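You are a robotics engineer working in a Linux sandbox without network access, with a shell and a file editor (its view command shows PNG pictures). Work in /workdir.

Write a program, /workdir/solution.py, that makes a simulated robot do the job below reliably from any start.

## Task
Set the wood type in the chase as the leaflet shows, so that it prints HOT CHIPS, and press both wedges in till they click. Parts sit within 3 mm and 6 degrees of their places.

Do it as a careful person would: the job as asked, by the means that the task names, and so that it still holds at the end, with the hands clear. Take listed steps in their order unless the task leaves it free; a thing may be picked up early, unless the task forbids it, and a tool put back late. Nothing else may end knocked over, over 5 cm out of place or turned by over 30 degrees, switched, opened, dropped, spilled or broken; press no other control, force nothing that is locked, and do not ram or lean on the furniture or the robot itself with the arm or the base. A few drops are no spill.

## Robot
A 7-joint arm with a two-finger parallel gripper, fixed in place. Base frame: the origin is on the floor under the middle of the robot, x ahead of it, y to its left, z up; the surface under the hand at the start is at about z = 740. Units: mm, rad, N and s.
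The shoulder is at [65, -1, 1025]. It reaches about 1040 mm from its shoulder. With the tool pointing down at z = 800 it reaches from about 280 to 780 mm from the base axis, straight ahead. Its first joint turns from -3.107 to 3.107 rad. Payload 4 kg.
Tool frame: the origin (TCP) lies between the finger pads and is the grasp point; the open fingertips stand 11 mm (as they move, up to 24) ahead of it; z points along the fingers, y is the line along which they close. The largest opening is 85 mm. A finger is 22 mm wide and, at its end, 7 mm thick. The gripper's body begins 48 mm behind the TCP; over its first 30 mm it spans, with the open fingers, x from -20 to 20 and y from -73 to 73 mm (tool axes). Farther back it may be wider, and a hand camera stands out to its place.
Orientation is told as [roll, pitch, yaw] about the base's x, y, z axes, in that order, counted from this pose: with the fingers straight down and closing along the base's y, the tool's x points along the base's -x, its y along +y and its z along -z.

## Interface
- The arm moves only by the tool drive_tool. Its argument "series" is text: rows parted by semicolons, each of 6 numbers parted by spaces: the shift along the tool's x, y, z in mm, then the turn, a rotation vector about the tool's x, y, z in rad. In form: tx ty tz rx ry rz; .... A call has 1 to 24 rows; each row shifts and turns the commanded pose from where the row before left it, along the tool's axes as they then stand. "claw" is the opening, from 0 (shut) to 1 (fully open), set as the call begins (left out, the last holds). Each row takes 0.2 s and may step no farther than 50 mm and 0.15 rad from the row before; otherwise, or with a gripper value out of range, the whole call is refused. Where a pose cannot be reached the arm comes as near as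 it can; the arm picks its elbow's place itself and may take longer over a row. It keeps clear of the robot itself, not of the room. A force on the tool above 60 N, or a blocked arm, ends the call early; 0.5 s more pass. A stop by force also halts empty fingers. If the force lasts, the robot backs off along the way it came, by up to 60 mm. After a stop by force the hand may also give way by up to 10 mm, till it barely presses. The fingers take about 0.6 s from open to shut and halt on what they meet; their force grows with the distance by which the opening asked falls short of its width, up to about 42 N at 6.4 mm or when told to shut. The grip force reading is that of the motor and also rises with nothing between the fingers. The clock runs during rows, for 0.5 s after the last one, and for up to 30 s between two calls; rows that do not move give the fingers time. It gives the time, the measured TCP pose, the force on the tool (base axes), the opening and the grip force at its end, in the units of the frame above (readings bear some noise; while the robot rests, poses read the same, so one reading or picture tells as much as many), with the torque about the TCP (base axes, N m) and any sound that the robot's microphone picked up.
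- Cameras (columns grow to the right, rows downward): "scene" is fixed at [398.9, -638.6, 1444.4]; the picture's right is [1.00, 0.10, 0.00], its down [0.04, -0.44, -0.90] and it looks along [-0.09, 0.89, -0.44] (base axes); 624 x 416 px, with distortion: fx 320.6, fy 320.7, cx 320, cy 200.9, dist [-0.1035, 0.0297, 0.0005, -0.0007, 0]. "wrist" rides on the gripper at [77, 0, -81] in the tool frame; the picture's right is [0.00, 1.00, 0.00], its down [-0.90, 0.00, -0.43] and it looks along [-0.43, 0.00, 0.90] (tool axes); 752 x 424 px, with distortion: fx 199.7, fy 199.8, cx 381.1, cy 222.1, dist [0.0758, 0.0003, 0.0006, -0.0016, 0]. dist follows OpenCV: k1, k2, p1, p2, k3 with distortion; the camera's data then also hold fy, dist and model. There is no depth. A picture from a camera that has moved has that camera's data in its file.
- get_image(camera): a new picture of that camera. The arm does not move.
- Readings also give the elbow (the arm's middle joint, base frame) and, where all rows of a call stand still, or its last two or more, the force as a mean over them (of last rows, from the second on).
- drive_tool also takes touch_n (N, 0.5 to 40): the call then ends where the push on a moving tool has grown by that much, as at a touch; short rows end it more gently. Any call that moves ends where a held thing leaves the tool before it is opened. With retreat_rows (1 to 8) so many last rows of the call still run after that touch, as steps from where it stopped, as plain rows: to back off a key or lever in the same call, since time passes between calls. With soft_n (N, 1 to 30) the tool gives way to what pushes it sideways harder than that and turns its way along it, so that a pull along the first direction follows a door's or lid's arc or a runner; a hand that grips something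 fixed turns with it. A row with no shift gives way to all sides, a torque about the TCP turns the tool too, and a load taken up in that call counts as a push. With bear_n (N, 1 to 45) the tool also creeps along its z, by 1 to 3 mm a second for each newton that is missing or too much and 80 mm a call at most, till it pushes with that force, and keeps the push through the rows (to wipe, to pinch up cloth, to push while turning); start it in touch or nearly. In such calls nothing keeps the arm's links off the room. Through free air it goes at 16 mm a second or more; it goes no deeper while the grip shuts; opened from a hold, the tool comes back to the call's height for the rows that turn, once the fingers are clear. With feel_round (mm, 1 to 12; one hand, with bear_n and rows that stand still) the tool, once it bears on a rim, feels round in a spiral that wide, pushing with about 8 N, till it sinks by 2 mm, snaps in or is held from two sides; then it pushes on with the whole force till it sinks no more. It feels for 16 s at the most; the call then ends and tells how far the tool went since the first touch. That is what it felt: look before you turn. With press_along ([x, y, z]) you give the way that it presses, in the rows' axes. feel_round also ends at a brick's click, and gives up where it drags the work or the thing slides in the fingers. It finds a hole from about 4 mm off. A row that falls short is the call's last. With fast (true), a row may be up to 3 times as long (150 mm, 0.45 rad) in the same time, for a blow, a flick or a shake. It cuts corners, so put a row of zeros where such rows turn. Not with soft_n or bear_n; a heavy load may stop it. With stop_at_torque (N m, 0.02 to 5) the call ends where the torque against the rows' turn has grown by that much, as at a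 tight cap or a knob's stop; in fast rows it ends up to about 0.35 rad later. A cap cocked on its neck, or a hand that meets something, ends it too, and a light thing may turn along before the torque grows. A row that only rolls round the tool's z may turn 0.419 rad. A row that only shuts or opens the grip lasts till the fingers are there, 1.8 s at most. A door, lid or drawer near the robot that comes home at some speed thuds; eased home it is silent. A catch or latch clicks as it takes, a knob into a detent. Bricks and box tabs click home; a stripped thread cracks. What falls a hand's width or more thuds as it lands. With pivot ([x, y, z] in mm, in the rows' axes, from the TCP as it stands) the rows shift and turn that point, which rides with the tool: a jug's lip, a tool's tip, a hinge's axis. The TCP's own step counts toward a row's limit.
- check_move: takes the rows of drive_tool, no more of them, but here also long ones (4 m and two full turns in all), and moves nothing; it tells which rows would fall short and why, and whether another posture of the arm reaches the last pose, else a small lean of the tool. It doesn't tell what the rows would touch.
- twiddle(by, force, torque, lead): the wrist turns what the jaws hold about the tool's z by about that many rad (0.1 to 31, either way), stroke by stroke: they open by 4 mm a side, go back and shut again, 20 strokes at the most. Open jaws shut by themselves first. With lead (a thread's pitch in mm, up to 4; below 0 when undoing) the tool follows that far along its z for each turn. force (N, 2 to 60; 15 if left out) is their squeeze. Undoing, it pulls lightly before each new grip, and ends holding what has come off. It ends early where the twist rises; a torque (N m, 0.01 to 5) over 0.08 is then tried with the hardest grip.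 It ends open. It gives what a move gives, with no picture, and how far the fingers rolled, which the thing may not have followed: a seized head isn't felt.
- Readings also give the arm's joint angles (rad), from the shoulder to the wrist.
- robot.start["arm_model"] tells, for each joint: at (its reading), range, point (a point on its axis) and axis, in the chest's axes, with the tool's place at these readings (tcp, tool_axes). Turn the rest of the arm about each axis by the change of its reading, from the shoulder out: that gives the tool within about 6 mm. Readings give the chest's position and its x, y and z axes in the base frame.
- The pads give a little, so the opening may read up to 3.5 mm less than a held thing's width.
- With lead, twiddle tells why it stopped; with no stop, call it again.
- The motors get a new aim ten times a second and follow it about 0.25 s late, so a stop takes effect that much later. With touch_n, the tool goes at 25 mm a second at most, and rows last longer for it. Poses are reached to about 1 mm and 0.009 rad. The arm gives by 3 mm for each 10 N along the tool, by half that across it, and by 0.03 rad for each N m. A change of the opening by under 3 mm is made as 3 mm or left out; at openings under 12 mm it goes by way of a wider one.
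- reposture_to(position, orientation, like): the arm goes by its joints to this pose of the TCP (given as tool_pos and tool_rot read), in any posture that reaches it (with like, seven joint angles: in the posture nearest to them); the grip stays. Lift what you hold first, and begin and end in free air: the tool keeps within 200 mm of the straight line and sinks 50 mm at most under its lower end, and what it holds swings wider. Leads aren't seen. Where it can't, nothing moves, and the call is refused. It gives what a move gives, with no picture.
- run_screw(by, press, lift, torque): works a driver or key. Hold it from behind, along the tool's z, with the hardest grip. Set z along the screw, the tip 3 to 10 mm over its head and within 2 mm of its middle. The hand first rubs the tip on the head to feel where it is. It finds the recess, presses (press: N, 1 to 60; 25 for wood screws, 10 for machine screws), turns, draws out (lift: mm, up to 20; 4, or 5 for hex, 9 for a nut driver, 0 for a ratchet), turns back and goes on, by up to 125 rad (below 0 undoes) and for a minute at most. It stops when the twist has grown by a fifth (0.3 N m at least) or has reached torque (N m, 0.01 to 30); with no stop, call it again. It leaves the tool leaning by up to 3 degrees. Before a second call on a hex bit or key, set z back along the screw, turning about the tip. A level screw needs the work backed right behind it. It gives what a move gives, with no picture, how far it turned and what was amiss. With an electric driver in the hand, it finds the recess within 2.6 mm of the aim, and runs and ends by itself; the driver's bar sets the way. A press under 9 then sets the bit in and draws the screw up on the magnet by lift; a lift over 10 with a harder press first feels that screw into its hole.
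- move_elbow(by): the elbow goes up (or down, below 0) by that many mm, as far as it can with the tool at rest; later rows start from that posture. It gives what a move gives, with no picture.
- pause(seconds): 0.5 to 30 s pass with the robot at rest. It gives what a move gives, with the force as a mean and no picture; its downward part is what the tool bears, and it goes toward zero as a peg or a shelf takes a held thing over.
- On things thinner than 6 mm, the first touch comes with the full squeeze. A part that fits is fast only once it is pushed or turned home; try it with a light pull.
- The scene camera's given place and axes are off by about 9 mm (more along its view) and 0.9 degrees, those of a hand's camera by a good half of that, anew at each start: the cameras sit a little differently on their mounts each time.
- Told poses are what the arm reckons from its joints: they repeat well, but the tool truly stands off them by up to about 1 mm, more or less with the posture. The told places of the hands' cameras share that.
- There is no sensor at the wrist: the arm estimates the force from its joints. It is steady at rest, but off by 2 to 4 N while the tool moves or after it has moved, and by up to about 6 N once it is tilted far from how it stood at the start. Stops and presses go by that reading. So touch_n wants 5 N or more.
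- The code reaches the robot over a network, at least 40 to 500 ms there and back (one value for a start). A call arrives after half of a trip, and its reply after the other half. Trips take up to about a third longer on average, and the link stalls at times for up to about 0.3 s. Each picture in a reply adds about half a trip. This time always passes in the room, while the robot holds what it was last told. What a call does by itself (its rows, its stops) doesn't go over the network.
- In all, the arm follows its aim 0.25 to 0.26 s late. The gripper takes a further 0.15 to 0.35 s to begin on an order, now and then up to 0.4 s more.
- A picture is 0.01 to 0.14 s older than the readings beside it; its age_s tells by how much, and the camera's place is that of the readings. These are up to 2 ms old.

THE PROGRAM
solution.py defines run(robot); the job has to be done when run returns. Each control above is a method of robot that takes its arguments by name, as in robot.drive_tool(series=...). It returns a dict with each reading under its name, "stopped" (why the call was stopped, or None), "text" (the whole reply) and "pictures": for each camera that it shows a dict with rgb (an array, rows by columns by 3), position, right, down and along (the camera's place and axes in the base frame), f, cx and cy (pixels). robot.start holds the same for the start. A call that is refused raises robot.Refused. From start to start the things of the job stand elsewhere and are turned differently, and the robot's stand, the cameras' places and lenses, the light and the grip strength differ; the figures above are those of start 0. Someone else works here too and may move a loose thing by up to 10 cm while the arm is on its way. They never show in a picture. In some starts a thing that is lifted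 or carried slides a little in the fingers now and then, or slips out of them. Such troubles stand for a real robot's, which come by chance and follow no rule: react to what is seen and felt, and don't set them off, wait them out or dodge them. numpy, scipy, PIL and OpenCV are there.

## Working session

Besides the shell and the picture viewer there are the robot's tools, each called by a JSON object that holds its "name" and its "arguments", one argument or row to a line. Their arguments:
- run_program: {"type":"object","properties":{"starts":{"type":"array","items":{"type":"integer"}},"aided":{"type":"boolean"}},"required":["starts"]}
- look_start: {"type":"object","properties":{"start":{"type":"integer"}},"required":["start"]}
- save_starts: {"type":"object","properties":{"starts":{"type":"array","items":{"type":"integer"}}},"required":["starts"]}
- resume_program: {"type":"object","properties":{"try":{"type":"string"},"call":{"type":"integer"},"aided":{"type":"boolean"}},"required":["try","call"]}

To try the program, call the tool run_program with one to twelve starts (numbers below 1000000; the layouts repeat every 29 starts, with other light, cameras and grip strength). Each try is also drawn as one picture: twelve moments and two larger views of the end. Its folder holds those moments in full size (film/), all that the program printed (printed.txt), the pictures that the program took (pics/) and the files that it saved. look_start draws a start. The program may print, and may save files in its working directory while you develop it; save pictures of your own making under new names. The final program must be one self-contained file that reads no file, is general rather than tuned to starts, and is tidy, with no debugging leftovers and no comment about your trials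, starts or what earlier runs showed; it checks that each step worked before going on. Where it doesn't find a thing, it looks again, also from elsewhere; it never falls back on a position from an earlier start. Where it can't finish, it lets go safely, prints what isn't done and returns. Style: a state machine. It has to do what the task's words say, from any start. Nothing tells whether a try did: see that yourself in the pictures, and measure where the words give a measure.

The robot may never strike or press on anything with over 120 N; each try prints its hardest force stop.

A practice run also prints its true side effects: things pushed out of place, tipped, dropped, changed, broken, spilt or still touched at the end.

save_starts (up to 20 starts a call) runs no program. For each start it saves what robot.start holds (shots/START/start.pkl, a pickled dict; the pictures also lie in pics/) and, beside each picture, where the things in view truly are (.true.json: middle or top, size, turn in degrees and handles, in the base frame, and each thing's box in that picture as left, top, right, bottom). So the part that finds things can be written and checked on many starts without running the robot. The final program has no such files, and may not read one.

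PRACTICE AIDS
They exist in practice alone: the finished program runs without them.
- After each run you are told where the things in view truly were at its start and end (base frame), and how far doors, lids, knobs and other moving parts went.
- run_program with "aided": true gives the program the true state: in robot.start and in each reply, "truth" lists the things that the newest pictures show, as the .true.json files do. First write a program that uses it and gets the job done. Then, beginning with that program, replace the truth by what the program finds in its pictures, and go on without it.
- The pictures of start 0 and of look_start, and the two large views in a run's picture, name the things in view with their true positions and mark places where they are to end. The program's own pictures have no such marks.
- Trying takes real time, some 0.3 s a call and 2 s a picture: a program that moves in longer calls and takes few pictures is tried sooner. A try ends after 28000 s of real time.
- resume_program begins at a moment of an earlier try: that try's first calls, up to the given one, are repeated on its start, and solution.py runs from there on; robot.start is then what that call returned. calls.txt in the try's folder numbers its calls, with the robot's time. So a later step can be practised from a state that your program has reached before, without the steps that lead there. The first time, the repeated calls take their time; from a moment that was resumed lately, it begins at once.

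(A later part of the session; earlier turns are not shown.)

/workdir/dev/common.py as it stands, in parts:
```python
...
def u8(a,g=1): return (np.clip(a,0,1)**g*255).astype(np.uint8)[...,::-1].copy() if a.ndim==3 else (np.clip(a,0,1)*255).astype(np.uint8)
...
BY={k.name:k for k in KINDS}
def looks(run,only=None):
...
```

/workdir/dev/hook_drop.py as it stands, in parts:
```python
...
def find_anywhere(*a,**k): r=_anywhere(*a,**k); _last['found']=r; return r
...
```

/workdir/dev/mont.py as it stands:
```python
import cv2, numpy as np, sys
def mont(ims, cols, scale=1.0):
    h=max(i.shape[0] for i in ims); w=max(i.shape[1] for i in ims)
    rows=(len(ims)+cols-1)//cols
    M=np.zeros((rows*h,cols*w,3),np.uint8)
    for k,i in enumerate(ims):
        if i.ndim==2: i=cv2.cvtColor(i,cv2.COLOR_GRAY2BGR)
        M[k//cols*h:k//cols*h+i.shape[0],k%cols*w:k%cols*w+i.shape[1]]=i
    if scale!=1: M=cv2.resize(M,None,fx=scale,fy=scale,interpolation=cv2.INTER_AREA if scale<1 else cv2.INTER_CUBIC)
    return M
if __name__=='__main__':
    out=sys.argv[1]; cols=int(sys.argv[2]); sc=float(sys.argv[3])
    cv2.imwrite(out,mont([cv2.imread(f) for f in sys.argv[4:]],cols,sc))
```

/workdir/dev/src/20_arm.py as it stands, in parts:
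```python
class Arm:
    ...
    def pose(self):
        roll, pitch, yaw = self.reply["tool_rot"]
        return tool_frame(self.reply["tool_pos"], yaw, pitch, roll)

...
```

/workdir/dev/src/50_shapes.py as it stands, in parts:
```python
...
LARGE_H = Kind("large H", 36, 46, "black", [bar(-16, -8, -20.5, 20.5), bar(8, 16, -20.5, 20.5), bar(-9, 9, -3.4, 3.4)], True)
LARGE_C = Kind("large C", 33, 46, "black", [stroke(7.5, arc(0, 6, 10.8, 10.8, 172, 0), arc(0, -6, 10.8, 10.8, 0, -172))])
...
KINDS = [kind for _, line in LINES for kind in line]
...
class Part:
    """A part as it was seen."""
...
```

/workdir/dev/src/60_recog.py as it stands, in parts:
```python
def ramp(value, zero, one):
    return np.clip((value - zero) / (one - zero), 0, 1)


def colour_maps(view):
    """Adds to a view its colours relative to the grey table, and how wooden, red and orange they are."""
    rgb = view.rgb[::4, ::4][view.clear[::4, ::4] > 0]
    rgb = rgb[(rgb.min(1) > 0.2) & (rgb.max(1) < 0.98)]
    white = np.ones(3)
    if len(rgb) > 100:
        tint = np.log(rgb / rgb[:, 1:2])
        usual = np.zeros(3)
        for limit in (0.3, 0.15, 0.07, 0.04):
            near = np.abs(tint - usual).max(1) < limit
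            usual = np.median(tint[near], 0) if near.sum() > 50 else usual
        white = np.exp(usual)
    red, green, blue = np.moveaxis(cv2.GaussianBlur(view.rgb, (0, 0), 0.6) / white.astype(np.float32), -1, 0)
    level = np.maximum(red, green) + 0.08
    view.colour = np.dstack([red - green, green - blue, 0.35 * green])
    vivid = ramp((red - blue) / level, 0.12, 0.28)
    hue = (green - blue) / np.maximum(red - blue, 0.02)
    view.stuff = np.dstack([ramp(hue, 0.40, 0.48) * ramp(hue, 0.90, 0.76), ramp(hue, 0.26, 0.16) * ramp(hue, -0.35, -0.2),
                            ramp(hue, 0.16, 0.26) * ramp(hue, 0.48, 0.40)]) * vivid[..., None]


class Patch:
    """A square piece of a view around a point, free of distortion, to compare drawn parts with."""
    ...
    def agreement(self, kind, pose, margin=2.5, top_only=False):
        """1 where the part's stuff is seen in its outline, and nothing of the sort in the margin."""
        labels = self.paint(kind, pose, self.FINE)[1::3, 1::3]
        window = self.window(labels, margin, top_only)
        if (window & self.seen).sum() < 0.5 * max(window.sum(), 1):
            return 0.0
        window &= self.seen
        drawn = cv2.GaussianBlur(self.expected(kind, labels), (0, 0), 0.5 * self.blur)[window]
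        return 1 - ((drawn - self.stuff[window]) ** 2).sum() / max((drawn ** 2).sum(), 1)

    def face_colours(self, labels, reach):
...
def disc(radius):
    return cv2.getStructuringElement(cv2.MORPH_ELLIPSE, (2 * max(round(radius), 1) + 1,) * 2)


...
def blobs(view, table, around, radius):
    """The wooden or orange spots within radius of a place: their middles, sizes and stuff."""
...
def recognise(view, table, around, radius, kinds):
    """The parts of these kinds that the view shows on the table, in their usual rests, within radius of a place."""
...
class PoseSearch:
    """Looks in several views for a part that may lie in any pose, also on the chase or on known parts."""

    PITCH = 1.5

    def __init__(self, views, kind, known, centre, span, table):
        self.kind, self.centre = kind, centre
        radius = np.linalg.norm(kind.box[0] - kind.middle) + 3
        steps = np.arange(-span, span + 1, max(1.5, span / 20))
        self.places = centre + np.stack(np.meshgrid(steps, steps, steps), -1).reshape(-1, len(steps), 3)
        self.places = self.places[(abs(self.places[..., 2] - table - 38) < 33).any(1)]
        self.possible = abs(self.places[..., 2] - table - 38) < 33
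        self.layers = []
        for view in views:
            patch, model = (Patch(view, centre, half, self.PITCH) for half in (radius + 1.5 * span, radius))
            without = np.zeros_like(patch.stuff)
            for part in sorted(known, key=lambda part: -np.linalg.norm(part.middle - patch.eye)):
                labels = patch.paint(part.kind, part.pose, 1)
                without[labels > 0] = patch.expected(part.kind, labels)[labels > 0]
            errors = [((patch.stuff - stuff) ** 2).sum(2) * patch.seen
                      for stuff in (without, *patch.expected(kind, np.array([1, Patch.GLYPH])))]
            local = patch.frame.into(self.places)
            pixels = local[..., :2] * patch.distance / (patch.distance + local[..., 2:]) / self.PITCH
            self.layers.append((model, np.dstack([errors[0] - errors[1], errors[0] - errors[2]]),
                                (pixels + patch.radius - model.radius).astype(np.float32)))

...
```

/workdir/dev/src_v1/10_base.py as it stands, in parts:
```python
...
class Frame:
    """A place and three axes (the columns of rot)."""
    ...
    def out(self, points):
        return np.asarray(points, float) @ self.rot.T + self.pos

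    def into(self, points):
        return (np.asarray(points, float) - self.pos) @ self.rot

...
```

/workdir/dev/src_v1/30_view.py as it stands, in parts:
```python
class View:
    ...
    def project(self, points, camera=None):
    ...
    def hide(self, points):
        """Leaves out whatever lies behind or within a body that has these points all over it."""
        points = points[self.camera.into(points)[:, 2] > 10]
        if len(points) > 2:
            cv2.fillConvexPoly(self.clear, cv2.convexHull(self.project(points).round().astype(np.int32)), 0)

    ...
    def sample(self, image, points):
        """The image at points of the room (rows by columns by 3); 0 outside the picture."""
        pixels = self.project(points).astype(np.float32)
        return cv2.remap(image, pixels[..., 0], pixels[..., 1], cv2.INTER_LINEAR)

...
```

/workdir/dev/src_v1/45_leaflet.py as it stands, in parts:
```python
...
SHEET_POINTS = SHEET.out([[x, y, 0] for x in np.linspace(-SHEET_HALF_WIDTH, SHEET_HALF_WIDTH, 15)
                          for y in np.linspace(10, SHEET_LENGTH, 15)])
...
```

{"name": "run_program", "arguments": {
  "starts": [2,5,7,8],
  "aided": true
}}

```text
start 2: the program ran to its end; ended at 932 s after 458 calls; force stops 0; side effects: none; picture: runs/012_start2/film.png
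truly, at the start (base frame, mm): chip picture block middle [402.0, 252.0, 752.0], turned -16.0 degrees; small letter t block middle [578.0, 111.0, 752.0], turned -29.0 degrees; small letter o block middle [427.0, 537.0, 752.0], turned 45.0 degrees; small letter h block middle [347.0, 560.0, 752.0], turned -39.0 degrees; large letter s block middle [621.0, 192.0, 752.0], turned -4.0 degrees; large letter p block middle [122.0, 446.0, 752.0], turned -144.0 degrees; large letter i block middle [593.0, 373.0, 752.0], turned -45.0 degrees; large letter h block middle [133.0, 553.0, 752.0], turned 75.0 degrees; large letter c block middle [516.0, 205.0, 752.0], turned 109.0 degrees; short wedge middle [361.0, 329.0, 748.0], turned 53.0 degrees; long wedge middle [286.0, 309.0, 748.0], turned 163.0 degrees; tube lid middle [19.0, 571.0, 748.0], turned -45.0 degrees; tube lid middle [81.0, 633.0, 748.0], turned -45.0 degrees; tube lid middle [144.0, 695.0, 748.0], turned -45.0 degrees; fake chip stack middle [25.0, 689.0, 758.0], turned -45.0 degrees
truly, at the end (base frame, mm): chip picture block middle [420.0, 473.0, 760.0], turned -45.0 degrees; small letter t block middle [453.0, 440.0, 760.0], turned -45.0 degrees; small letter o block middle [471.0, 421.0, 760.0], turned -45.0 degrees; small letter h block middle [491.0, 402.0, 760.0], turned -45.0 degrees; large letter s block middle [368.0, 451.0, 760.0], turned -45.0 degrees; large letter p block middle [390.0, 430.0, 760.0], turned -45.0 degrees; large letter i block middle [407.0, 412.0, 760.0], turned -45.0 degrees; large letter h block middle [426.0, 393.0, 760.0], turned 135.0 degrees; large letter c block middle [452.0, 367.0, 760.0], turned -45.0 degrees; short wedge middle [506.0, 386.0, 765.0], turned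 135.0 degrees; long wedge middle [469.0, 350.0, 765.0], turned -45.0 degrees; title type leaflet middle [581.0, 647.0, 873.0], turned -55.0 degrees; proof card middle [779.0, 362.0, 741.0], turned -52.0 degrees; tube lid middle [81.0, 633.0, 748.0], turned -45.0 degrees; tube lid middle [144.0, 695.0, 748.0], turned -45.0 degrees
INSERT: injected drop
INSERT: injected drop
INSERT: injected drop
The type is set and both wedges have clicked.

start 5: the program ran to its end; ended at 803 s after 407 calls; force stops 0; side effects: none; picture: runs/012_start5/film.png
truly, at the start (base frame, mm): chip picture block middle [243.0, 448.0, 752.0], turned -73.0 degrees; small letter t block middle [307.0, 692.0, 752.0], turned -29.0 degrees; small letter o block middle [102.0, 627.0, 752.0], turned -170.0 degrees; small letter h block middle [113.0, 537.0, 752.0], turned -70.0 degrees; large letter s block middle [555.0, 407.0, 752.0], turned -98.0 degrees; large letter p block middle [235.0, 600.0, 752.0], turned -22.0 degrees; large letter i block middle [617.0, 346.0, 752.0], turned 128.0 degrees; large letter h block middle [372.0, 296.0, 752.0], turned -114.0 degrees; large letter c block middle [501.0, 288.0, 752.0], turned -25.0 degrees; short wedge middle [180.0, 370.0, 748.0], turned -117.0 degrees; long wedge middle [374.0, 193.0, 748.0], turned -119.0 degrees
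truly, at the end (base frame, mm): chip picture block middle [349.0, 544.0, 760.0], turned -45.0 degrees; small letter t block middle [382.0, 511.0, 760.0], turned -45.0 degrees; small letter o block middle [399.0, 493.0, 760.0], turned 135.0 degrees; small letter h block middle [420.0, 473.0, 760.0], turned -46.0 degrees; large letter s block middle [298.0, 521.0, 760.0], turned 135.0 degrees; large letter p block middle [319.0, 500.0, 760.0], turned -45.0 degrees; large letter i block middle [337.0, 482.0, 760.0], turned 135.0 degrees; large letter h block middle [357.0, 462.0, 760.0], turned -45.0 degrees; large letter c block middle [381.0, 438.0, 760.0], turned -45.0 degrees; short wedge middle [435.0, 457.0, 765.0], turned -45.0 degrees; long wedge middle [398.0, 420.0, 765.0], turned -45.0 degrees; title type leaflet middle [510.0, 720.0, 873.0], turned -51.0 degrees; proof card middle [709.0, 433.0, 741.0], turned -52.0 degrees; tube lid middle [11.0, 704.0, 748.0], turned -45.0 degrees; tube lid middle [73.0, 766.0, 748.0], turned -45.0 degrees
INSERT: injected drop
The type is set and both wedges have clicked.

start 7: the program ran to its end; ended at 875 s after 360 calls; force stops 0; side effects: none; picture: runs/012_start7/film.png
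truly, at the start (base frame, mm): chip picture block middle [232.0, 470.0, 752.0], turned -82.0 degrees; small letter t block middle [520.0, 212.0, 752.0], turned 25.0 degrees; small letter o block middle [380.0, 611.0, 752.0], turned -17.0 degrees; small letter h block middle [144.0, 561.0, 752.0], turned 180.0 degrees; large letter s block middle [335.0, 329.0, 752.0], turned -109.0 degrees; large letter p block middle [120.0, 447.0, 752.0], turned 78.0 degrees; large letter i block middle [569.0, 447.0, 752.0], turned -122.0 degrees; large letter h block middle [615.0, 368.0, 752.0], turned -116.0 degrees; large letter c block middle [495.0, 54.0, 752.0], turned -79.0 degrees; short wedge middle [255.0, 584.0, 748.0], turned 11.0 degrees; long wedge middle [288.0, 398.0, 748.0], turned 104.0 degrees
truly, at the end (base frame, mm): chip picture block middle [419.0, 473.0, 760.0], turned -45.0 degrees; small letter t block middle [452.0, 440.0, 760.0], turned -45.0 degrees; small letter o block middle [470.0, 422.0, 760.0], turned 135.0 degrees; small letter h block middle [491.0, 396.0, 766.0], turned 135.0 degrees; large letter s block middle [335.0, 329.0, 752.0], turned -109.0 degrees; large letter p block middle [120.0, 447.0, 752.0], turned 78.0 degrees; large letter i block middle [569.0, 447.0, 752.0], turned -122.0 degrees; large letter h block middle [615.0, 368.0, 752.0], turned -116.0 degrees; large letter c block middle [495.0, 54.0, 752.0], turned -79.0 degrees; short wedge middle [255.0, 584.0, 748.0], turned 11.0 degrees; long wedge middle [288.0, 398.0, 748.0], turned 104.0 degrees; title type leaflet middle [571.0, 662.0, 873.0], turned -47.0 degrees; proof card middle [779.0, 362.0, 741.0], turned -52.0 degrees; tube lid middle [81.0, 633.0, 748.0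], turned -45.0 degrees; tube lid middle [143.0, 695.0, 748.0], turned -45.0 degrees
INSERT: injected drop
INSERT: injected drop
SET_DOWN: the small O has slipped out
INSERT: injected drop
INSERT: injected drop
LOCATE: the small H can't be reached
LOCATE: the small H can't be reached
LOCATE: the small H can't be reached
LOCATE: the small H can't be reached
LOCATE: the small H can't be reached
LOCATE: the small H can't be reached
LOCATE: the small H can't be reached
LOCATE: the small H can't be reached
LOCATE: the small H can't be reached
Not done: small H, short wedge, large S, large P, large I, large H, large C, long wedge

start 8: the program ran to its end; ended at 2007 s after 935 calls; force stops 0; side effects: none; picture: runs/012_start8/film.png
truly, at the start (base frame, mm): chip picture block middle [336.0, 460.0, 752.0], turned -41.0 degrees; small letter t block middle [238.0, 429.0, 752.0], turned -111.0 degrees; small letter o block middle [291.0, 536.0, 752.0], turned -46.0 degrees; small letter h block middle [258.0, 679.0, 752.0], turned 17.0 degrees; large letter s block middle [525.0, 320.0, 752.0], turned -180.0 degrees; large letter p block middle [289.0, 752.0, 752.0], turned -30.0 degrees; large letter i block middle [660.0, 360.0, 752.0], turned 103.0 degrees; large letter h block middle [389.0, 718.0, 752.0], turned -144.0 degrees; large letter c block middle [442.0, 281.0, 752.0], turned -145.0 degrees; short wedge middle [342.0, 662.0, 748.0], turned -103.0 degrees; long wedge middle [440.0, 409.0, 748.0], turned -166.0 degrees
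truly, at the end (base frame, mm): chip picture block middle [455.0, 579.0, 760.0], turned -44.0 degrees; small letter t block middle [489.0, 545.0, 760.0], turned -45.0 degrees; small letter o block middle [507.0, 527.0, 760.0], turned -45.0 degrees; small letter h block middle [525.0, 508.0, 760.0], turned 135.0 degrees; large letter s block middle [403.0, 557.0, 760.0], turned 135.0 degrees; large letter p block middle [425.0, 535.0, 760.0], turned -45.0 degrees; large letter i block middle [442.0, 518.0, 760.0], turned -45.0 degrees; large letter h block middle [462.0, 497.0, 760.0], turned -45.0 degrees; large letter c block middle [487.0, 473.0, 760.0], turned -45.0 degrees; short wedge middle [541.0, 493.0, 765.0], turned -45.0 degrees; long wedge middle [504.0, 456.0, 765.0], turned -45.0 degrees; title type leaflet middle [620.0, 714.0, 873.0], turned -43.0 degrees; proof card middle [815.0, 468.0, 741.0], turned -52.0 degrees; tube lid middle [117.0, 739.0, 748.0], turned -45.0 degrees; tube lid middle [179.0, 801.0, 748.0], turned -45.0 degrees
INSERT: injected drop
INSERT: injected drop
INSERT: injected drop
INSERT: injected drop
INSERT: injected drop
INSERT: injected drop
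INSERT: injected drop
INSERT: injected drop
The type is set and both wedges have clicked.
```

```bash
cd /workdir; python3 dev/brief.py 012 | sed -E 's/ s-?[0-9.]+,-?[0-9.]+//g; s/ ->CHOOSE//; s/  !!injected drop/DROP/' | grep -v "^  R" | uniq | cut -c1-170
```

```text
== 012_start2
 leaflet [-76. 170.   0.] -55.3 0.87 suspects [[267.0, 217.0]]
 pictu:in/.83 =-0.4 | sT:in/.79 =-0.6 | sO:in/.7 =-0.2 | sH:in/.74 =0.3 | 
 short:sh/p0/.97 short:ti/.96 short:in/.98 
DROP
  !! found short wedge other side [-35,-19,15] tilt 89 yaw 157 sc 0.99 true [-37,-19,15] tilt 90 yaw 20
 short:sh/p0/.99 
  !! found short wedge other side [62,-140,8] tilt 91 yaw 122 sc 1.00 true [60,-139,7] tilt 90 yaw 176
 short:ti/.96 short:in/.98 =-1. | snap S:in/.93 =-0.1 | P:in/.9 =-1. | I:in/.8 =-1. | H:in/.89 =-1.4 | C:in/.84 
DROP
  !! found large C upright [67,-43,31] tilt 1 yaw -25 sc 0.86 true [66,-43,31] tilt 0 yaw -25
 C:sh/p0/.86 
  !! found large C upright [60,-140,11] tilt 1 yaw -4 sc 0.85 true [59,-139,11] tilt 0 yaw -4
 C:in/.82 
DROP
  !! found large C head [-94,121,10] tilt 179 yaw 59 sc 1.00 true [-95,120,11] tilt 180 yaw 59 ->SEARCH
  !! found large C head [-93,121,10] tilt 177 yaw -121 sc 1.00 true [-95,120,11] tilt 180 yaw 59
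 C:ti/.0 
  !! found large C side [61,-140,16] tilt 89 yaw -179 sc 0.98 true [60,-139,15] tilt 90 yaw -4
 C:ti/.98 
  !! found large C upright [60,-140,11] tilt 1 yaw 176 sc 0.85 true [59,-139,11] tilt 0 yaw 176
 C:in/.88 =-2.2 | ADJ =0.6 | 
 longw:ti/.98 longw:in/.98 =-0.8 | snap 
 cpu 115
== 012_start5
 leaflet [-68. 170.   0.] -50.8 0.84 suspects [[267.0, 219.0]]
 pictu:in/.78 =-0.3 | sT:sh/p0.3/.76 sT:in/.79 =-0.4 | sO:in/.73 =-0.7 | sH:in/.73 =-1.1 | 
  !! found short wedge side [-45,-213,8] tilt 91 yaw -79 sc 1.00 true [-44,-211,8] tilt 90 yaw -72
 short:sh/p0/.96 short:ti/.94 short:in/.96 =-2. | snap S:in/.87 
DROP
  !! found large S head [-10,-19,25] tilt 161 yaw -163 sc 0.98 true [-10,-18,25] tilt 162 yaw 197 ->SEARCH
  !! found large S head [-10,-19,25] tilt 161 yaw -164 sc 0.99 true [-10,-18,25] tilt 162 yaw 197
 S:sh/p0.15/.99 
  !! found large S head [-0,-140,11] tilt 178 yaw -27 sc 1.00 true [0,-139,12] tilt 180 yaw 153
 S:ti/.0 
  !! found large S other side [-0,-141,14] tilt 90 yaw 62 sc 0.98 true [0,-140,14] tilt 90 yaw 18
 S:ti/.98 
  !! found large S upright [-1,-141,11] tilt 0 yaw -161 sc 0.90 true [-0,-139,12] tilt 0 yaw 198
 S:in/.92 =0.9 | P:in/.84 =1.2 | I:in/.88 =2.5 | ADJ =1. | H:in/.79 =1.3 | C:in/.91 =0.1 | 
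 longw:sh/p0/.98 longw:ti/.97 longw:in/.96 =-1.3 | snap 
 cpu 88
== 012_start7
 leaflet [-78. 172.   0.] -47.3 0.85 suspects [[267.0, 219.0]]
 pictu:in/.81 =-0.3 | sT:in/.76 
DROP
  !! found small T side [10,30,26] tilt 82 yaw 85 sc 0.91 true [10,32,26] tilt 84 yaw 90
 sT:sh/p0/.91/r0.7 
  !! found small T side [90,-167,12] tilt 88 yaw -2 sc 0.93 true [90,-165,12] tilt 90 yaw -75
 sT:ti/.93 
  !! found small T upright [88,-167,11] tilt 1 yaw 172 sc 0.78 true [89,-165,12] tilt 0 yaw 172
 sT:in/.78 
DROP
  !! found small T end [-47,-34,23] tilt 87 yaw 4 sc 0.88 true [-46,-32,23] tilt 90 yaw 2
 sT:sh/p0/.88 
  !! found small T end [90,-165,15] tilt 88 yaw 81 sc 0.93 true [91,-163,15] tilt 90 yaw 82
 sT:ti/.93 
  !! found small T upright [89,-167,11] tilt 1 yaw -98 sc 0.78 true [90,-165,12] tilt 0 yaw -98
 sT:in/.78 =-0.5 | sO:sh/p-0.15/.77 
  !!the small O has slipped out
  !! found small O upright [78,-168,12] tilt 0 yaw -27 sc 0.72 true [80,-166,12] tilt 0 yaw 153
 sO:in/.74 =-0.2 | sH:in/.74 
DROP
  !! found small H upright [-44,22,43] tilt 1 yaw -157 sc 0.76 true [-44,23,43] tilt 0 yaw 204
 sH:sh/p0/.76 
  !! found small H upright [90,-166,12] tilt 1 yaw -9 sc 0.72 true [90,-164,12] tilt 0 yaw 171
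 sH:in/.73 
DROP
  !! found small H head [158,89,7] tilt 144 yaw 17 sc 0.82 true [58,28,26] tilt 37 yaw 180 ->SEARCH
  !! found small H end [54,29,55] tilt 104 yaw 91 sc 0.04 true [58,28,26] tilt 37 yaw 180
  leaflet [-78. 172.   0.] -47.3 0.85 suspects [[59.0, 19.0], [267.0, 219.0]]
  !!the small H can't be reached
 cpu 144
== 012_start8
 leaflet [-24. 144.   0.] -42.8 0.86 suspects [[266.0, 218.0], [174.0, 212.0]]
 pictu:in/.78 =-0. | sT:in/.74 
DROP
  !! found small T other end [53,-27,23] tilt 88 yaw 14 sc 0.91 true [51,-26,23] tilt 90 yaw 15
 sT:sh/p0.15/.91/r2.9 
  !! found small T other end [-29,-166,14] tilt 88 yaw -77 sc 0.92 true [-30,-164,15] tilt 90 yaw -77
 sT:ti/.92 
  !! found small T upright [-30,-166,11] tilt 1 yaw 103 sc 0.74 true [-31,-165,12] tilt 0 yaw 103
 sT:in/.74 =1. | sO:in/.71 =0.2 | sH:sh/p-0.15/.68 sH:in/.72 =-0.1 | 
 short:sh/p0.15/.95 short:ti/.98 short:in/.98 =-1.4 | snap S:in/.93 =-0.6 | P:sh/p0.45/.65 P:in/.9 
DROP
  !! found large P head [19,-29,25] tilt 159 yaw -8 sc 1.00 true [18,-27,26] tilt 158 yaw -8
 P:sh/p0.15/.0/r2.8 
  !! found large P head [-29,-165,10] tilt 179 yaw -32 sc 1.00 true [-30,-164,12] tilt 180 yaw -33
 P:ti/.0 
  !! found large P other side [-29,-166,15] tilt 89 yaw 43 sc 0.96 true [-30,-164,15] tilt 90 yaw 176
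 P:ti/.96 
  !! found large P upright [-29,-167,12] tilt 1 yaw 12 sc 0.84 true [-30,-166,12] tilt 0 yaw 13
 P:in/.79 =0.8 | I:sh/p0.15/.85 I:in/.92 
DROP
  !! found large I other side [-20,39,40] tilt 91 yaw 53 sc 0.94 true [-21,40,40] tilt 90 yaw 82
 I:sh/p0.15/.94 
  !! found large I other side [-28,-165,8] tilt 84 yaw -172 sc 0.97 true [-30,-164,9] tilt 90 yaw 193
 I:ti/.97 
  !! found large I upright [-29,-167,12] tilt 1 yaw 13 sc 0.82 true [-30,-166,12] tilt 0 yaw 13
 I:in/.82 =2.2 | ADJ =-0.5 | 
  !! found large H upright [-195,90,13] tilt 38 yaw 165 sc 0.00 true [-194,82,12] tilt 0 yaw -99
  leaflet [-24. 144.   0.] -42.8 0.86 suspects [[266.0, 220.0], [175.0, 214.0]]
  !! found large H upright [-195,88,15] tilt 36 yaw 161 sc 0.00 true [-194,82,12] tilt 0 yaw -99
  !! found None
  !! found large H head [-21,155,60] tilt 162 yaw 171 sc 0.00 true [-194,82,12] tilt 0 yaw -99
  leaflet [-24. 144.   0.] -42.8 0.86 suspects [[176.0, 211.0], [65.0, 37.0]]
  !! found large H upright [-190,92,14] tilt 20 yaw 68 sc 0.00 true [-194,82,12] tilt 0 yaw -99
  !! found large H head [133,144,54] tilt 162 yaw -87 sc 0.00 true [-194,82,12] tilt 0 yaw -99
  !! found None
  !! found large H head [-12,147,71] tilt 144 yaw 171 sc 0.00 true [-194,82,12] tilt 0 yaw -99
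  leaflet [-24. 144.   0.] -42.8 0.86 suspects []
 H:sh/p0.45/.6 H:in/.72 
DROP
  !! found large H head [10,-23,29] tilt 141 yaw -142 sc 0.85 true [10,-22,32] tilt 34 yaw 217
 H:sh/p0/.85 
  !! found large H upright [-30,-166,12] tilt 1 yaw 13 sc 0.79 true [-31,-165,12] tilt 0 yaw 193
 H:in/.73 
DROP
  !! found large H other side [22,-25,33] tilt 86 yaw 92 sc 0.93 true [21,-23,33] tilt 87 yaw 89
 H:sh/p0/.93/r2.5 
  !! found large H other side [-29,-165,17] tilt 88 yaw 171 sc 0.96 true [-30,-164,18] tilt 90 yaw -32
 H:ti/.96 
  !! found large H upright [-29,-166,11] tilt 1 yaw -167 sc 0.78 true [-30,-164,12] tilt 0 yaw 13
 H:in/.72 =1.1 | C:in/.93 
DROP
  !! found large C upright [-43,22,43] tilt 1 yaw -5 sc 0.82 true [-44,23,43] tilt 0 yaw -5
 C:sh/p0.15/.82 
  !! found large C upright [-29,-165,11] tilt 2 yaw -77 sc 0.82 true [-30,-164,12] tilt 0 yaw -77
 C:in/.92 
DROP
  !! found large C upright [-44,-11,43] tilt 1 yaw -7 sc 0.84 true [-45,-10,43] tilt 0 yaw -6
 C:sh/p0/.84 
  !! found large C upright [-30,-166,11] tilt 0 yaw 13 sc 0.83 true [-31,-165,12] tilt 0 yaw 13
 C:in/.83 
DROP
  !! found large C end [51,-25,31] tilt 91 yaw -3 sc 0.95 true [51,-23,31] tilt 90 yaw -4
 C:sh/p-0.15/.95 
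  !! found large C end [-29,-165,22] tilt 89 yaw 58 sc 0.96 true [-30,-164,23] tilt 90 yaw 58
 C:ti/.96 
  !! found large C upright [-30,-166,11] tilt 2 yaw -77 sc 0.82 true [-31,-165,12] tilt 0 yaw -77
 C:in/.93 =-0.7 | 
 longw:sh/p0/.96 longw:ti/.98 longw:in/.98 =-1.1 | snap 
 cpu 377
```

```bash
cd /workdir; n=$(grep -n -m1 "^LOCATE large H" runs/012_start8/log.txt | cut -d: -f1); sed -n "$n,+48p" runs/012_start8/log.txt | sed -E 's/miss\[[^]]*\] //; s/F\[[^]]*\] //' | cut -c1-150;  grep "  large H" runs/012_start8/log.txt
```

```text
LOCATE large H
  474 t940 rows20 cl0.79 at[-194.1,73.5,76.8] rpy[-0.1,25.8,-98.9] w66.8 j[0.8,-0.7]   
  475 t941 rows1  at[-194.2,73.8,69.2] rpy[-0.1,25.9,-99.0] w66.8 j[0.8,-0.7]   
SEARCH large H
  477 t943 rows1  at[-194.2,73.2,76.8] rpy[-0.1,25.9,-99.0] w66.8 j[0.8,-0.7]  T[-194.0,82.2,11.6]/0  
  478 t949 rows24 cl1 at[-149.5,-39.2,125.4] rpy[0.0,-0.1,45.0] w84.8 j[1.4,1.8]  T[-194.0,82.2,11.6]/0  
  479 t950 rows3 cl1 at[-158.0,-90.2,125.7] rpy[0.0,-0.2,45.1] w84.8 j[1.2,1.7]  T[-194.0,82.2,11.6]/0  
  481 t954 rows17 cl1 at[-133.3,-78.2,125.3] rpy[-0.2,0.1,-69.6] w84.8 j[1.2,0.0]  T[-194.0,82.2,11.6]/0  
  483 t958 rows17 cl1 at[-107.1,-71.1,125.7] rpy[0.2,-0.3,176.0] w84.8 j[1.2,-1.7]  T[-194.0,82.2,11.6]/0  
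 found large H upright [-195,90,13] tilt 38 yaw 165 sc 0.00 true [-194,82,12] tilt 0 yaw -99 ->CHOOSE
 cpu 11.6
CHOOSE large H
LOCATE large H
SURVEY large H
  485 t973 rows14 cl1 at[-270.2,-80.3,190.7] rpy[0.2,0.2,-89.9] w84.8 j[1.6,-0.5]   
  487 t976 rows7 cl1 at[-90.3,-79.9,191.1] rpy[0.1,0.2,-90.0] w84.8 j[1.3,-0.2]   
  489 t978 rows7 cl1 at[90.0,-79.6,190.4] rpy[-0.2,0.1,-89.9] w84.8 j[1.3,0.1]   
  491 t980 rows7 cl1 at[270.5,-80.4,190.2] rpy[-0.1,0.0,-90.0] w84.8 j[1.3,0.4]   
  493 t983 rows11 cl1 at[270.2,20.2,190.5] rpy[0.0,28.3,-89.9] w84.8 j[0.7,0.5]   
  495 t985 rows7 cl1 at[89.8,20.0,190.1] rpy[0.0,28.4,-89.9] w84.8 j[0.6,0.1]   
  497 t987 rows7 cl1 at[-90.2,20.0,189.6] rpy[-0.1,28.8,-90.0] w84.8 j[0.6,-0.2]   
  499 t989 rows7 cl1 at[-270.5,19.8,189.8] rpy[-0.1,28.8,-90.0] w84.8 j[0.9,-0.5]   
 leaflet [-24. 144.   0.] -42.8 0.86 suspects [[266.0, 220.0], [175.0, 214.0]]
   long wedge other side [  62. -101.] 0.98 0.69
   large C upright [ 154. -190.] 0.79 0.46
   large H upright [-193.   81.] 0.75 0.44
 cpu 3.4
CHOOSE large H
LOCATE large H
  501 t995 rows6 cl0.79 at[-194.0,73.4,75.8] rpy[-0.1,25.7,-98.4] w66.8 j[0.8,-0.6]   
  502 t996 rows1  at[-194.2,73.9,69.1] rpy[-0.1,25.8,-98.4] w66.8 j[0.8,-0.6]   
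SEARCH large H
  504 t997 rows1  at[-194.4,74.4,76.8] rpy[-0.2,25.8,-98.4] w66.8 j[0.8,-0.6]  T[-194.0,82.2,11.6]/0  
  505 t1002 rows24 cl1 at[-150.5,-39.6,125.6] rpy[0.0,-0.2,45.1] w84.8 j[1.3,1.9]  T[-194.0,82.2,11.6]/0  
  506 t1003 rows3 cl1 at[-158.5,-90.0,125.4] rpy[0.0,-0.3,44.9] w84.8 j[1.2,1.8]  T[-194.0,82.2,11.6]/0  
  508 t1008 rows17 cl1 at[-134.3,-78.2,124.8] rpy[-0.1,0.1,-69.7] w84.8 j[1.2,0.1]  T[-194.0,82.2,11.6]/0  
  510 t1012 rows17 cl1 at[-108.2,-70.8,125.0] rpy[0.0,-0.1,175.9] w84.8 j[1.3,-1.6]  T[-194.0,82.2,11.6]/0  
 found large H upright [-195,88,15] tilt 36 yaw 161 sc 0.00 true [-194,82,12] tilt 0 yaw -99 ->CHOOSE
 cpu 11.7
CHOOSE large H
LOCATE large H
SEARCH large H
 found None
CHOOSE large H
LOCATE large H
SEARCH large H
 found None
CHOOSE large H
LOCATE large H
   large H upright [-194.   81.] 0.75 0.45
   large H upright [-193.   81.] 0.75 0.44
   large H upright [-193.   81.] 0.76 0.45
   large H upright [-193.   81.] 0.76 0.45
```

```bash
cd /workdir/dev; cat > t23.py <<'E'
from common import *
V,T=looks('012_start8',lambda s:475<=s['n']<=484)
ims=[]
for v in V:
    v.hide(v.leaflet.out(SHEET_POINTS)); im=u8(v.rgb); im[v.clear==0]=(im[v.clear==0]*.6+np.array([100,0,0])).astype(np.uint8)
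    p=v.project(v.chase.out([-194,82,11])); cv2.circle(im,tuple(int(x) for x in p),25,(0,255,0),1); ims.append(im); print(v.n,v.state)
cv2.imwrite('/tmp/a.png',np.vstack([np.hstack(ims[:2]),np.hstack(ims[2:4])]))
E
python3 t23.py
```

```text
476 locate
480 search
482 search
484 search
```

View /tmp/a.png

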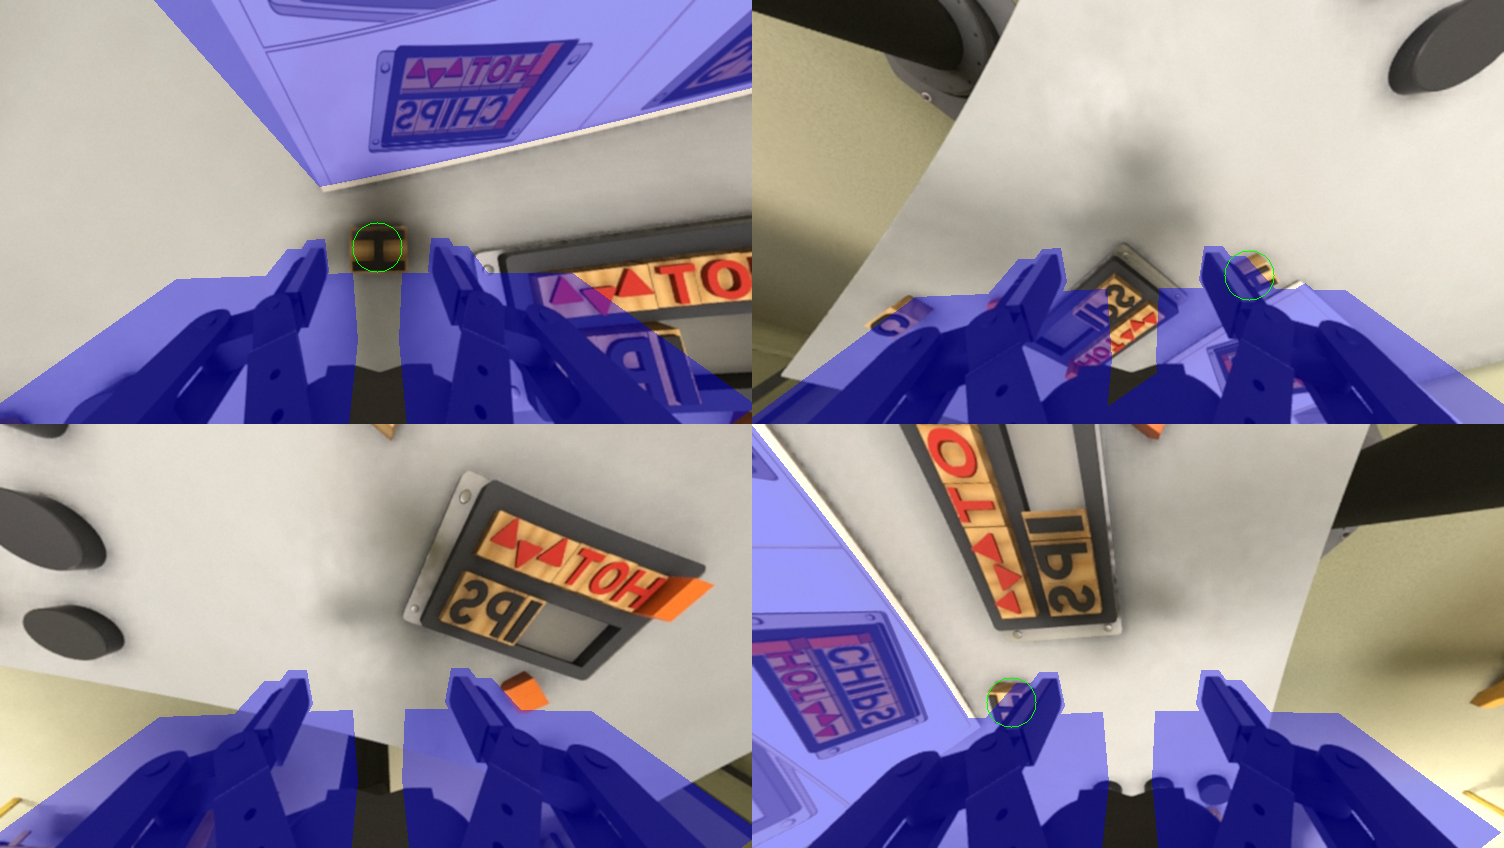

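```bash
cd /workdir/dev; cat > t24.py <<'E'
from common import *
V,T=looks('012_start8',lambda s:s['n']==476)
v=V[0]; ims=[]
p=v.project(v.chase.out([-194,82,11])).astype(int); sl=np.s_[p[1]-45:p[1]+45,p[0]-60:p[0]+60]
ims+=[u8(v.rgb[sl]*2.2),u8(v.stuff[sl])]
print((v.rgb[p[1],p[0]-30:p[0]+1:4]*255).astype(int).tolist())
v.hide(v.leaflet.out(SHEET_POINTS))
print([(q.kind.name,round(q.score,2)) for q in recognise(v,v.chase.pos[2],v.chase.out([-194,82,11]),105,[LARGE_H,LARGE_C])], [(b[1],b[2].round()) for b in blobs(v,v.chase.pos[2],v.chase.out([-194,82,11]),105)])
V,T=looks('012_start7',lambda s:s['state']=='search' and s['kind']=='small H')
print([(v.n,v.chase.into(v.s['sought'][1]).round().tolist()) for v in V])
W=V[-6:-3]; known=[Part(BY[n],Frame(p,r),sc) for n,p,r,sc in W[0].s['known']]
print([(q.kind.name,W[0].chase.into(q.middle).round()[:2].tolist()) for q in known])
ims=[cv2.resize(i,(376,282)) for i in ims]
cv2.imwrite('/tmp/a.png',np.vstack([np.hstack(ims+[np.zeros((282,376,3),np.uint8)]),np.hstack([cv2.resize(u8(w.rgb)[:330,160:600],(376,282)) for w in W])]))
E
python3 t24.py
```

```text
[[87, 82, 71], [130, 98, 56], [125, 93, 51], [121, 89, 49], [111, 82, 43], [105, 78, 42], [88, 66, 34], [28, 22, 13]]
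[('large C', np.float32(0.4))] [(np.float64(41.72529209005013), array([1400.,    0.,    0.], dtype=float32))]
[(262, [-45.0, 23.0, 90.0]), (264, [-45.0, 23.0, 90.0]), (266, [-45.0, 23.0, 90.0]), (282, [90.0, -165.0, 11.0]), (284, [90.0, -165.0, 11.0]), (286, [90.0, -165.0, 11.0]), (306, [52.0, 26.0, 90.0]), (308, [52.0, 26.0, 90.0]), (310, [52.0, 26.0, 90.0]), (313, [158.0, 89.0, 7.0]), (315, [158.0, 89.0, 7.0]), (317, [158.0, 89.0, 7.0])]
[('picture block', [-48.0, 30.0]), ('small T', [-1.0, 29.0]), ('small O', [25.0, 29.0]), ('large S', [-6.0, -131.0]), ('long wedge', [-88.0, -116.0]), ('short wedge', [-242.0, -7.0]), ('large C', [301.0, -212.0]), ('large P', [-241.0, -200.0]), ('large H', [164.0, 94.0]), ('large I', [77.0, 118.0])]
```

View /tmp/a.png

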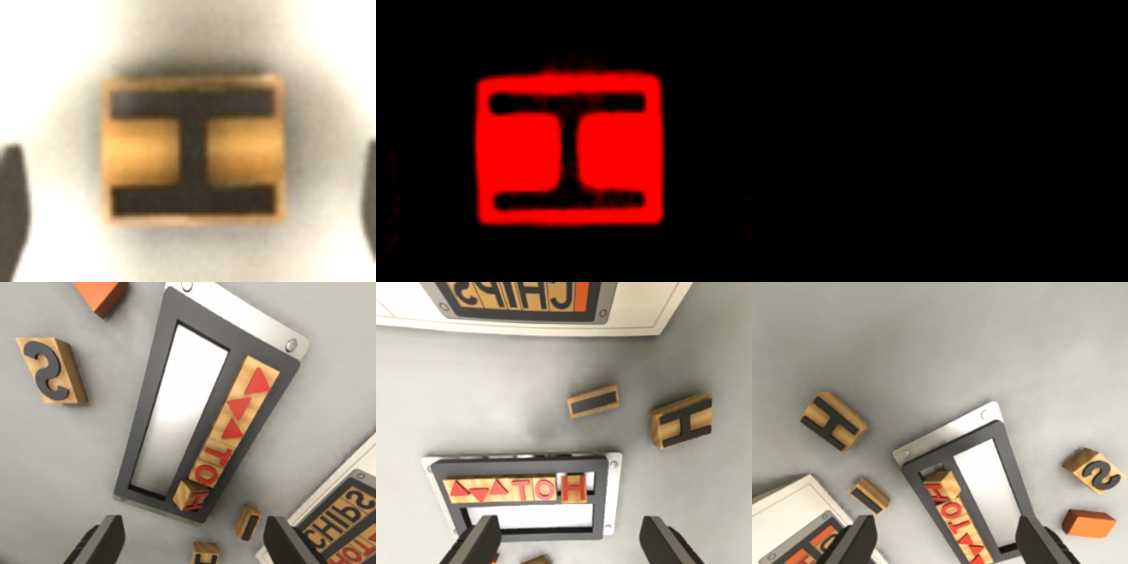

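```bash
cd /workdir/dev; cat > bench_search.py <<'E'
from common import *
import multiprocessing as mp
cv2.setNumThreads(1)
def groups(run):
    V,T=looks(run,lambda s:s['state']=='search' and s.get('sought')); G=[]
    for v in V:
        if G and G[-1][-1].s['sought']==v.s['sought'] and v.n-G[-1][-1].n<5 and len(G[-1])<3: G[-1].append(v)
        else: G.append([v])
    return G
def work(run):
    out=[]; seen=set()
    for W in groups(run):
        c=W[0].chase; k=BY[W[0].s['sought'][0]]; place=np.array(W[0].s['sought'][1])
        t=next((v.truth[k] for v in W if k in v.truth),None)
        if not t or len(W)<2: continue
        tc=c.into(t['centre']); key=(k.name,tuple((tc/8).round()),t['tilt'])
        if key in seen or (tc[1]<-120 and 'all' not in sys.argv): continue
        seen.add(key)
        if np.linalg.norm((t['centre']-place)[:2])>110: continue
        for v in W: v.hide(v.leaflet.out(SHEET_POINTS))
        known=[Part(BY[n],Frame(p,r),sc) for n,p,r,sc in W[0].s['known']]
        p=find_anywhere(W,k,known,place,c) if find_anywhere.__code__.co_varnames[4]=='chase' else find_anywhere(W,k,known,place,c.pos[2])
        tilt=np.degrees(np.arccos(p.pose.rot[2,2].clip(-1,1))); e=np.linalg.norm(p.middle-t['centre'])
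        out.append((run,W[0].n,k.name,tc.round().astype(int).tolist(),t['tilt'],round(e,1),round(tilt-t['tilt']),round(float(p.score),2)))
    return out
if __name__=='__main__':
    runs=[d.split('/')[-1] for a in sys.argv[1].split(',') for d in sorted(glob.glob(f'../runs/{a}*'))]
    R=[r for o in mp.Pool(2).map(work,runs,1) for r in o]
    for r in R:
        if r[5]>3.5 or abs(r[6])>6 or r[7]<.7: print(*r)
    print(len(R),'median err',np.median([r[5] for r in R]),'tilt',np.median([abs(r[6]) for r in R]),'score',np.percentile([r[7] for r in R],[10,50]))
E
cat > bench_rec.py <<'E'
from common import *
import multiprocessing as mp, collections
cv2.setNumThreads(1)
def work(run):
    V,T=looks(run,lambda s:s['state']=='locate'); out=[]
    for v in V[::int(sys.argv[2])]+[v for v in V if run=='012_start8' and v.n in(476,503)]:
        tp=v.tool.pos; c=[(np.linalg.norm((t['centre']-tp)[:2]),k) for k,t in v.truth.items() if k in KINDS and t['centre'][2]<759]
        if not c: continue
        d,k=min(c,key=lambda e:e[0]); t=v.truth[k]
        if d>45 or (t['tilt']!=0 and not k.is_wedge): continue
        v.hide(v.leaflet.out(SHEET_POINTS))
        P=[p for p in recognise(v,v.chase.pos[2],np.array(t['centre']),25,KINDS)]
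        good=[p for p in P if p.kind is k]; bad=[p.score for p in P if p.kind is not k and np.linalg.norm(p.middle-t['centre'])<20]
        g=max(good,key=lambda p:p.score) if good else None
        out.append((run,v.n,k.name,round(float(g.score),2) if g else 0,round(float(max(bad+[0])),2),round(np.linalg.norm((g.middle-t['centre'])[:2]),1) if g else 99))
    return out
if __name__=='__main__':
    runs=[d.split('/')[-1] for a in sys.argv[1].split(',') for d in sorted(glob.glob(f'../runs/{a}*'))]
    R=[r for o in mp.Pool(2).map(work,runs,1) for r in o]; D=collections.defaultdict(list)
    for r in R:
        D[r[2]].append(r[3:])
        if r[3]<.62 or r[3]-r[4]<.05 or r[5]>3.5: print(*r)
    for k,v in D.items(): v=np.array(v); print(f"{k}: n{len(v)} min {v[:,0].min():.2f} med {np.median(v[:,0]):.2f} margin {np.min(v[:,0]-v[:,1]):.2f};",end=' ')
E
time python3 bench_search.py 011,012; time python3 bench_rec.py 010,011,012 1
```

```text
012_start7 306 small H [58, 28, 26] 37 118.1 107 0.82
012_start8 480 large H [-194, 82, 12] 0 7.7 38 0.0
012_start8 609 large H [10, -22, 32] 34 2.8 107 0.85
26 median err 1.8 tilt 1.0 score [0.815 0.91 ]
010_start12 392 long wedge 0.87 0.83 1.1
011_start1 298 large C 0.55 0.51 0.9
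011_start1 300 large C 0.54 0.51 1.0
011_start1 302 large C 0.54 0.5 0.6
011_start1 304 large C 0.53 0.5 0.9
011_start1 306 large C 0.55 0.54 0.7
012_start8 476 large H 0 0.4 99
012_start8 503 large H 0 0.41 99
012_start8 537 large H 0 0.38 99
012_start8 578 large H 0.61 0.42 1.4
012_start8 476 large H 0 0.4 99
012_start8 503 large H 0 0.41 99
picture block: n11 min 0.78 med 0.82 margin 0.59; small T: n19 min 0.73 med 0.78 margin 0.32; small O: n16 min 0.66 med 0.76 margin 0.44; small H: n15 min 0.63 med 0.74 margin 0.25; short wedge: n29 min 0.92 med 0.96 margin 0.24; large S: n11 min 0.71 med 0.92 margin 0.22; large P: n13 min 0.64 med 0.88 margin 0.16; large I: n13 min 0.79 med 0.85 margin 0.18; large H: n19 min 0.00 med 0.78 margin -0.41; large C: n20 min 0.53 med 0.85 margin 0.01; long wedge: n22 min 0.87 med 0.98 margin 0.04; 
real	3m19.549s
user	5m1.607s
sys	0m2.497s

real	1m57.675s
user	3m25.052s
sys	0m0.864s
```

```bash
cd /workdir/dev; cat > t25.py <<'E'
from common import *
def stuff2(v,lo=.2,hi=.55,k=2):
    red,green,blue=v.rgb[...,0],v.rgb[...,1],v.rgb[...,2]
    ch=v.colour[...,0]+v.colour[...,1]
    return v.stuff*ramp(ch/np.maximum(cv2.dilate(ch,disc(k)),.02),lo,hi)[...,None]
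rows=[]
for run,n,k in(('011_start1',298,LARGE_C),('012_start8',476,LARGE_H),('012_start8',578,LARGE_H),('012_start8',609,LARGE_H)):
    V,T=looks(run,lambda s:s['n']==n); v=V[0]; t=v.truth[k]
    pa=Patch(v,np.array(t['centre']),38,.35)
    rows.append(np.vstack([u8(v.sample(v.rgb,pa.grid),.7),u8(v.sample(v.stuff,pa.grid)),u8(v.sample(stuff2(v),pa.grid)),u8(v.sample(stuff2(v,.3,.6,3),pa.grid))]))
cv2.imwrite('/tmp/a.png',np.hstack(rows))
E
python3 t25.py
```

```text
(no output)
```

View /tmp/a.png

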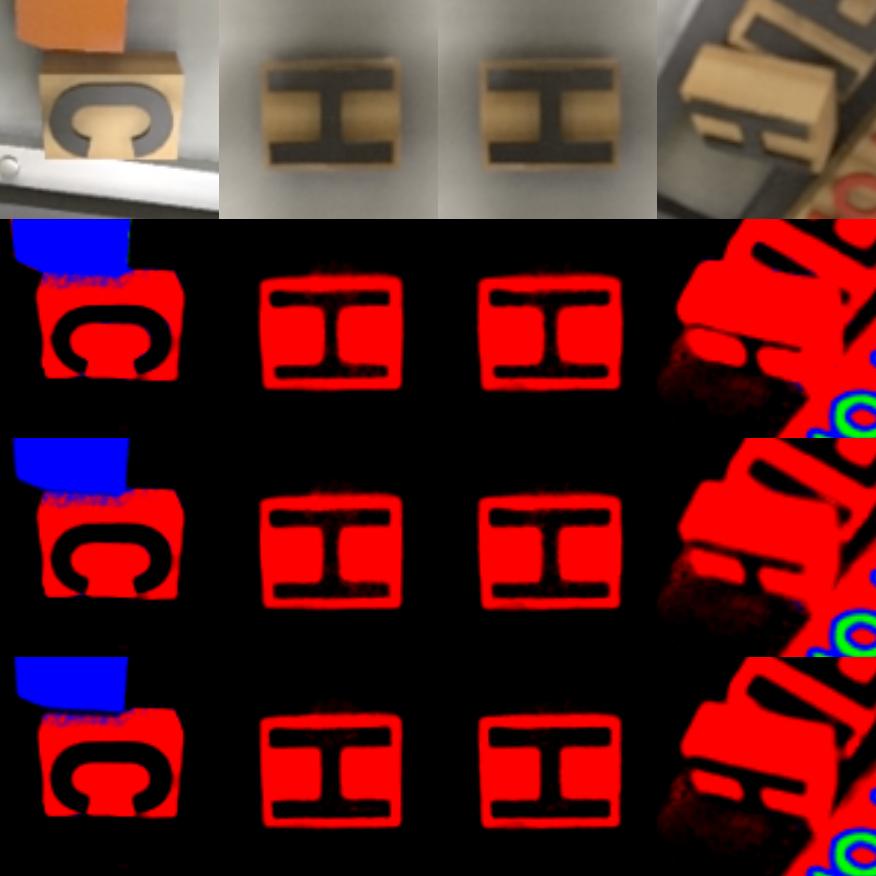

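```bash
cd /workdir/dev; python3 - <<'E'
def sub(f,a,b):
    s=open(f).read(); assert s.count(a)==1,(f,a,s.count(a)); open(f,'w').write(s.replace(a,b))
r='src/60_recog.py'
sub(r,'''    level = np.maximum(red, green) + 0.08
    view.colour = np.dstack([red - green, green - blue, 0.35 * green])
    vivid = ramp((red - blue) / level, 0.12, 0.28)
    hue = (green - blue) / np.maximum(red - blue, 0.02)
''','''    view.colour = np.dstack([red - green, green - blue, 0.35 * green])
    warmth = np.maximum(red - blue, 0.005)
    vivid = ramp(warmth / (np.maximum(red, green) + 0.08), 0.12, 0.28) * ramp(warmth / cv2.dilate(warmth, disc(3)), 0.25, 0.55)
    hue = (green - blue) / np.maximum(warmth, 0.02)
''')
sub(r,'''        return 1 - ((drawn - self.stuff[window]) ** 2).sum() / max((drawn ** 2).sum(), 1)
''','''        own = [2] if kind.is_wedge else [0, 1]
        return 1 - ((drawn - self.stuff[window])[:, own] ** 2).sum() / max((drawn ** 2).sum(), 1)
''')
sub(r,'''    PITCH = 1.5

    def __init__(self, views, kind, known, centre, span, table):
''','''    PITCH = 1.5
    # Weighs a mix-up of wood and red ink less than a gap, so that a rough guess at the turn still scores.
    LIKENESS = np.array([[1, 0, 0], [0.7, 0.7, 0], [0.3, 0.3, 1]], np.float32)

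    def __init__(self, views, kind, known, centre, span, table):
''')
sub(r,'''        self.possible = abs(self.places[..., 2] - table - 38) < 33
''','''        self.possible = abs(self.places[..., 2] - table - 38) < 33
        for part in known:
            self.possible &= (abs(part.pose.into(self.places) - part.kind.middle) > part.kind.box.max(0) - part.kind.middle + 3).any(-1)
''')
sub(r,'''            errors = [((patch.stuff - stuff) ** 2).sum(2) * patch.seen
''','''            errors = [(((patch.stuff - stuff) @ self.LIKENESS) ** 2).sum(2) * patch.seen
''')
E
time python3 bench_rec.py 010,011,012 1;  time python3 bench_search.py 011,012
```

```text
010_start12 392 long wedge 0.94 0.89 1.1
picture block: n11 min 0.90 med 0.92 margin 0.90; small T: n19 min 0.86 med 0.89 margin 0.30; small O: n16 min 0.85 med 0.88 margin 0.45; small H: n15 min 0.84 med 0.87 margin 0.25; short wedge: n29 min 0.98 med 0.99 margin 0.29; large S: n11 min 0.90 med 0.95 margin 0.27; large P: n13 min 0.79 med 0.92 margin 0.25; large I: n13 min 0.89 med 0.91 margin 0.22; large H: n19 min 0.75 med 0.88 margin 0.23; large C: n20 min 0.86 med 0.93 margin 0.23; long wedge: n22 min 0.94 med 0.99 margin 0.05; 012_start8 401 large I [-21, 40, 40] 90 2.2 9 0.94
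012_start8 480 large H [-194, 82, 12] 0 9.2 37 0.0
26 median err 1.6 tilt 1.0 score [0.88  0.945]
real	2m18.090s
user	4m1.568s
sys	0m0.888s

real	3m40.116s
user	5m40.366s
sys	0m2.040s
```

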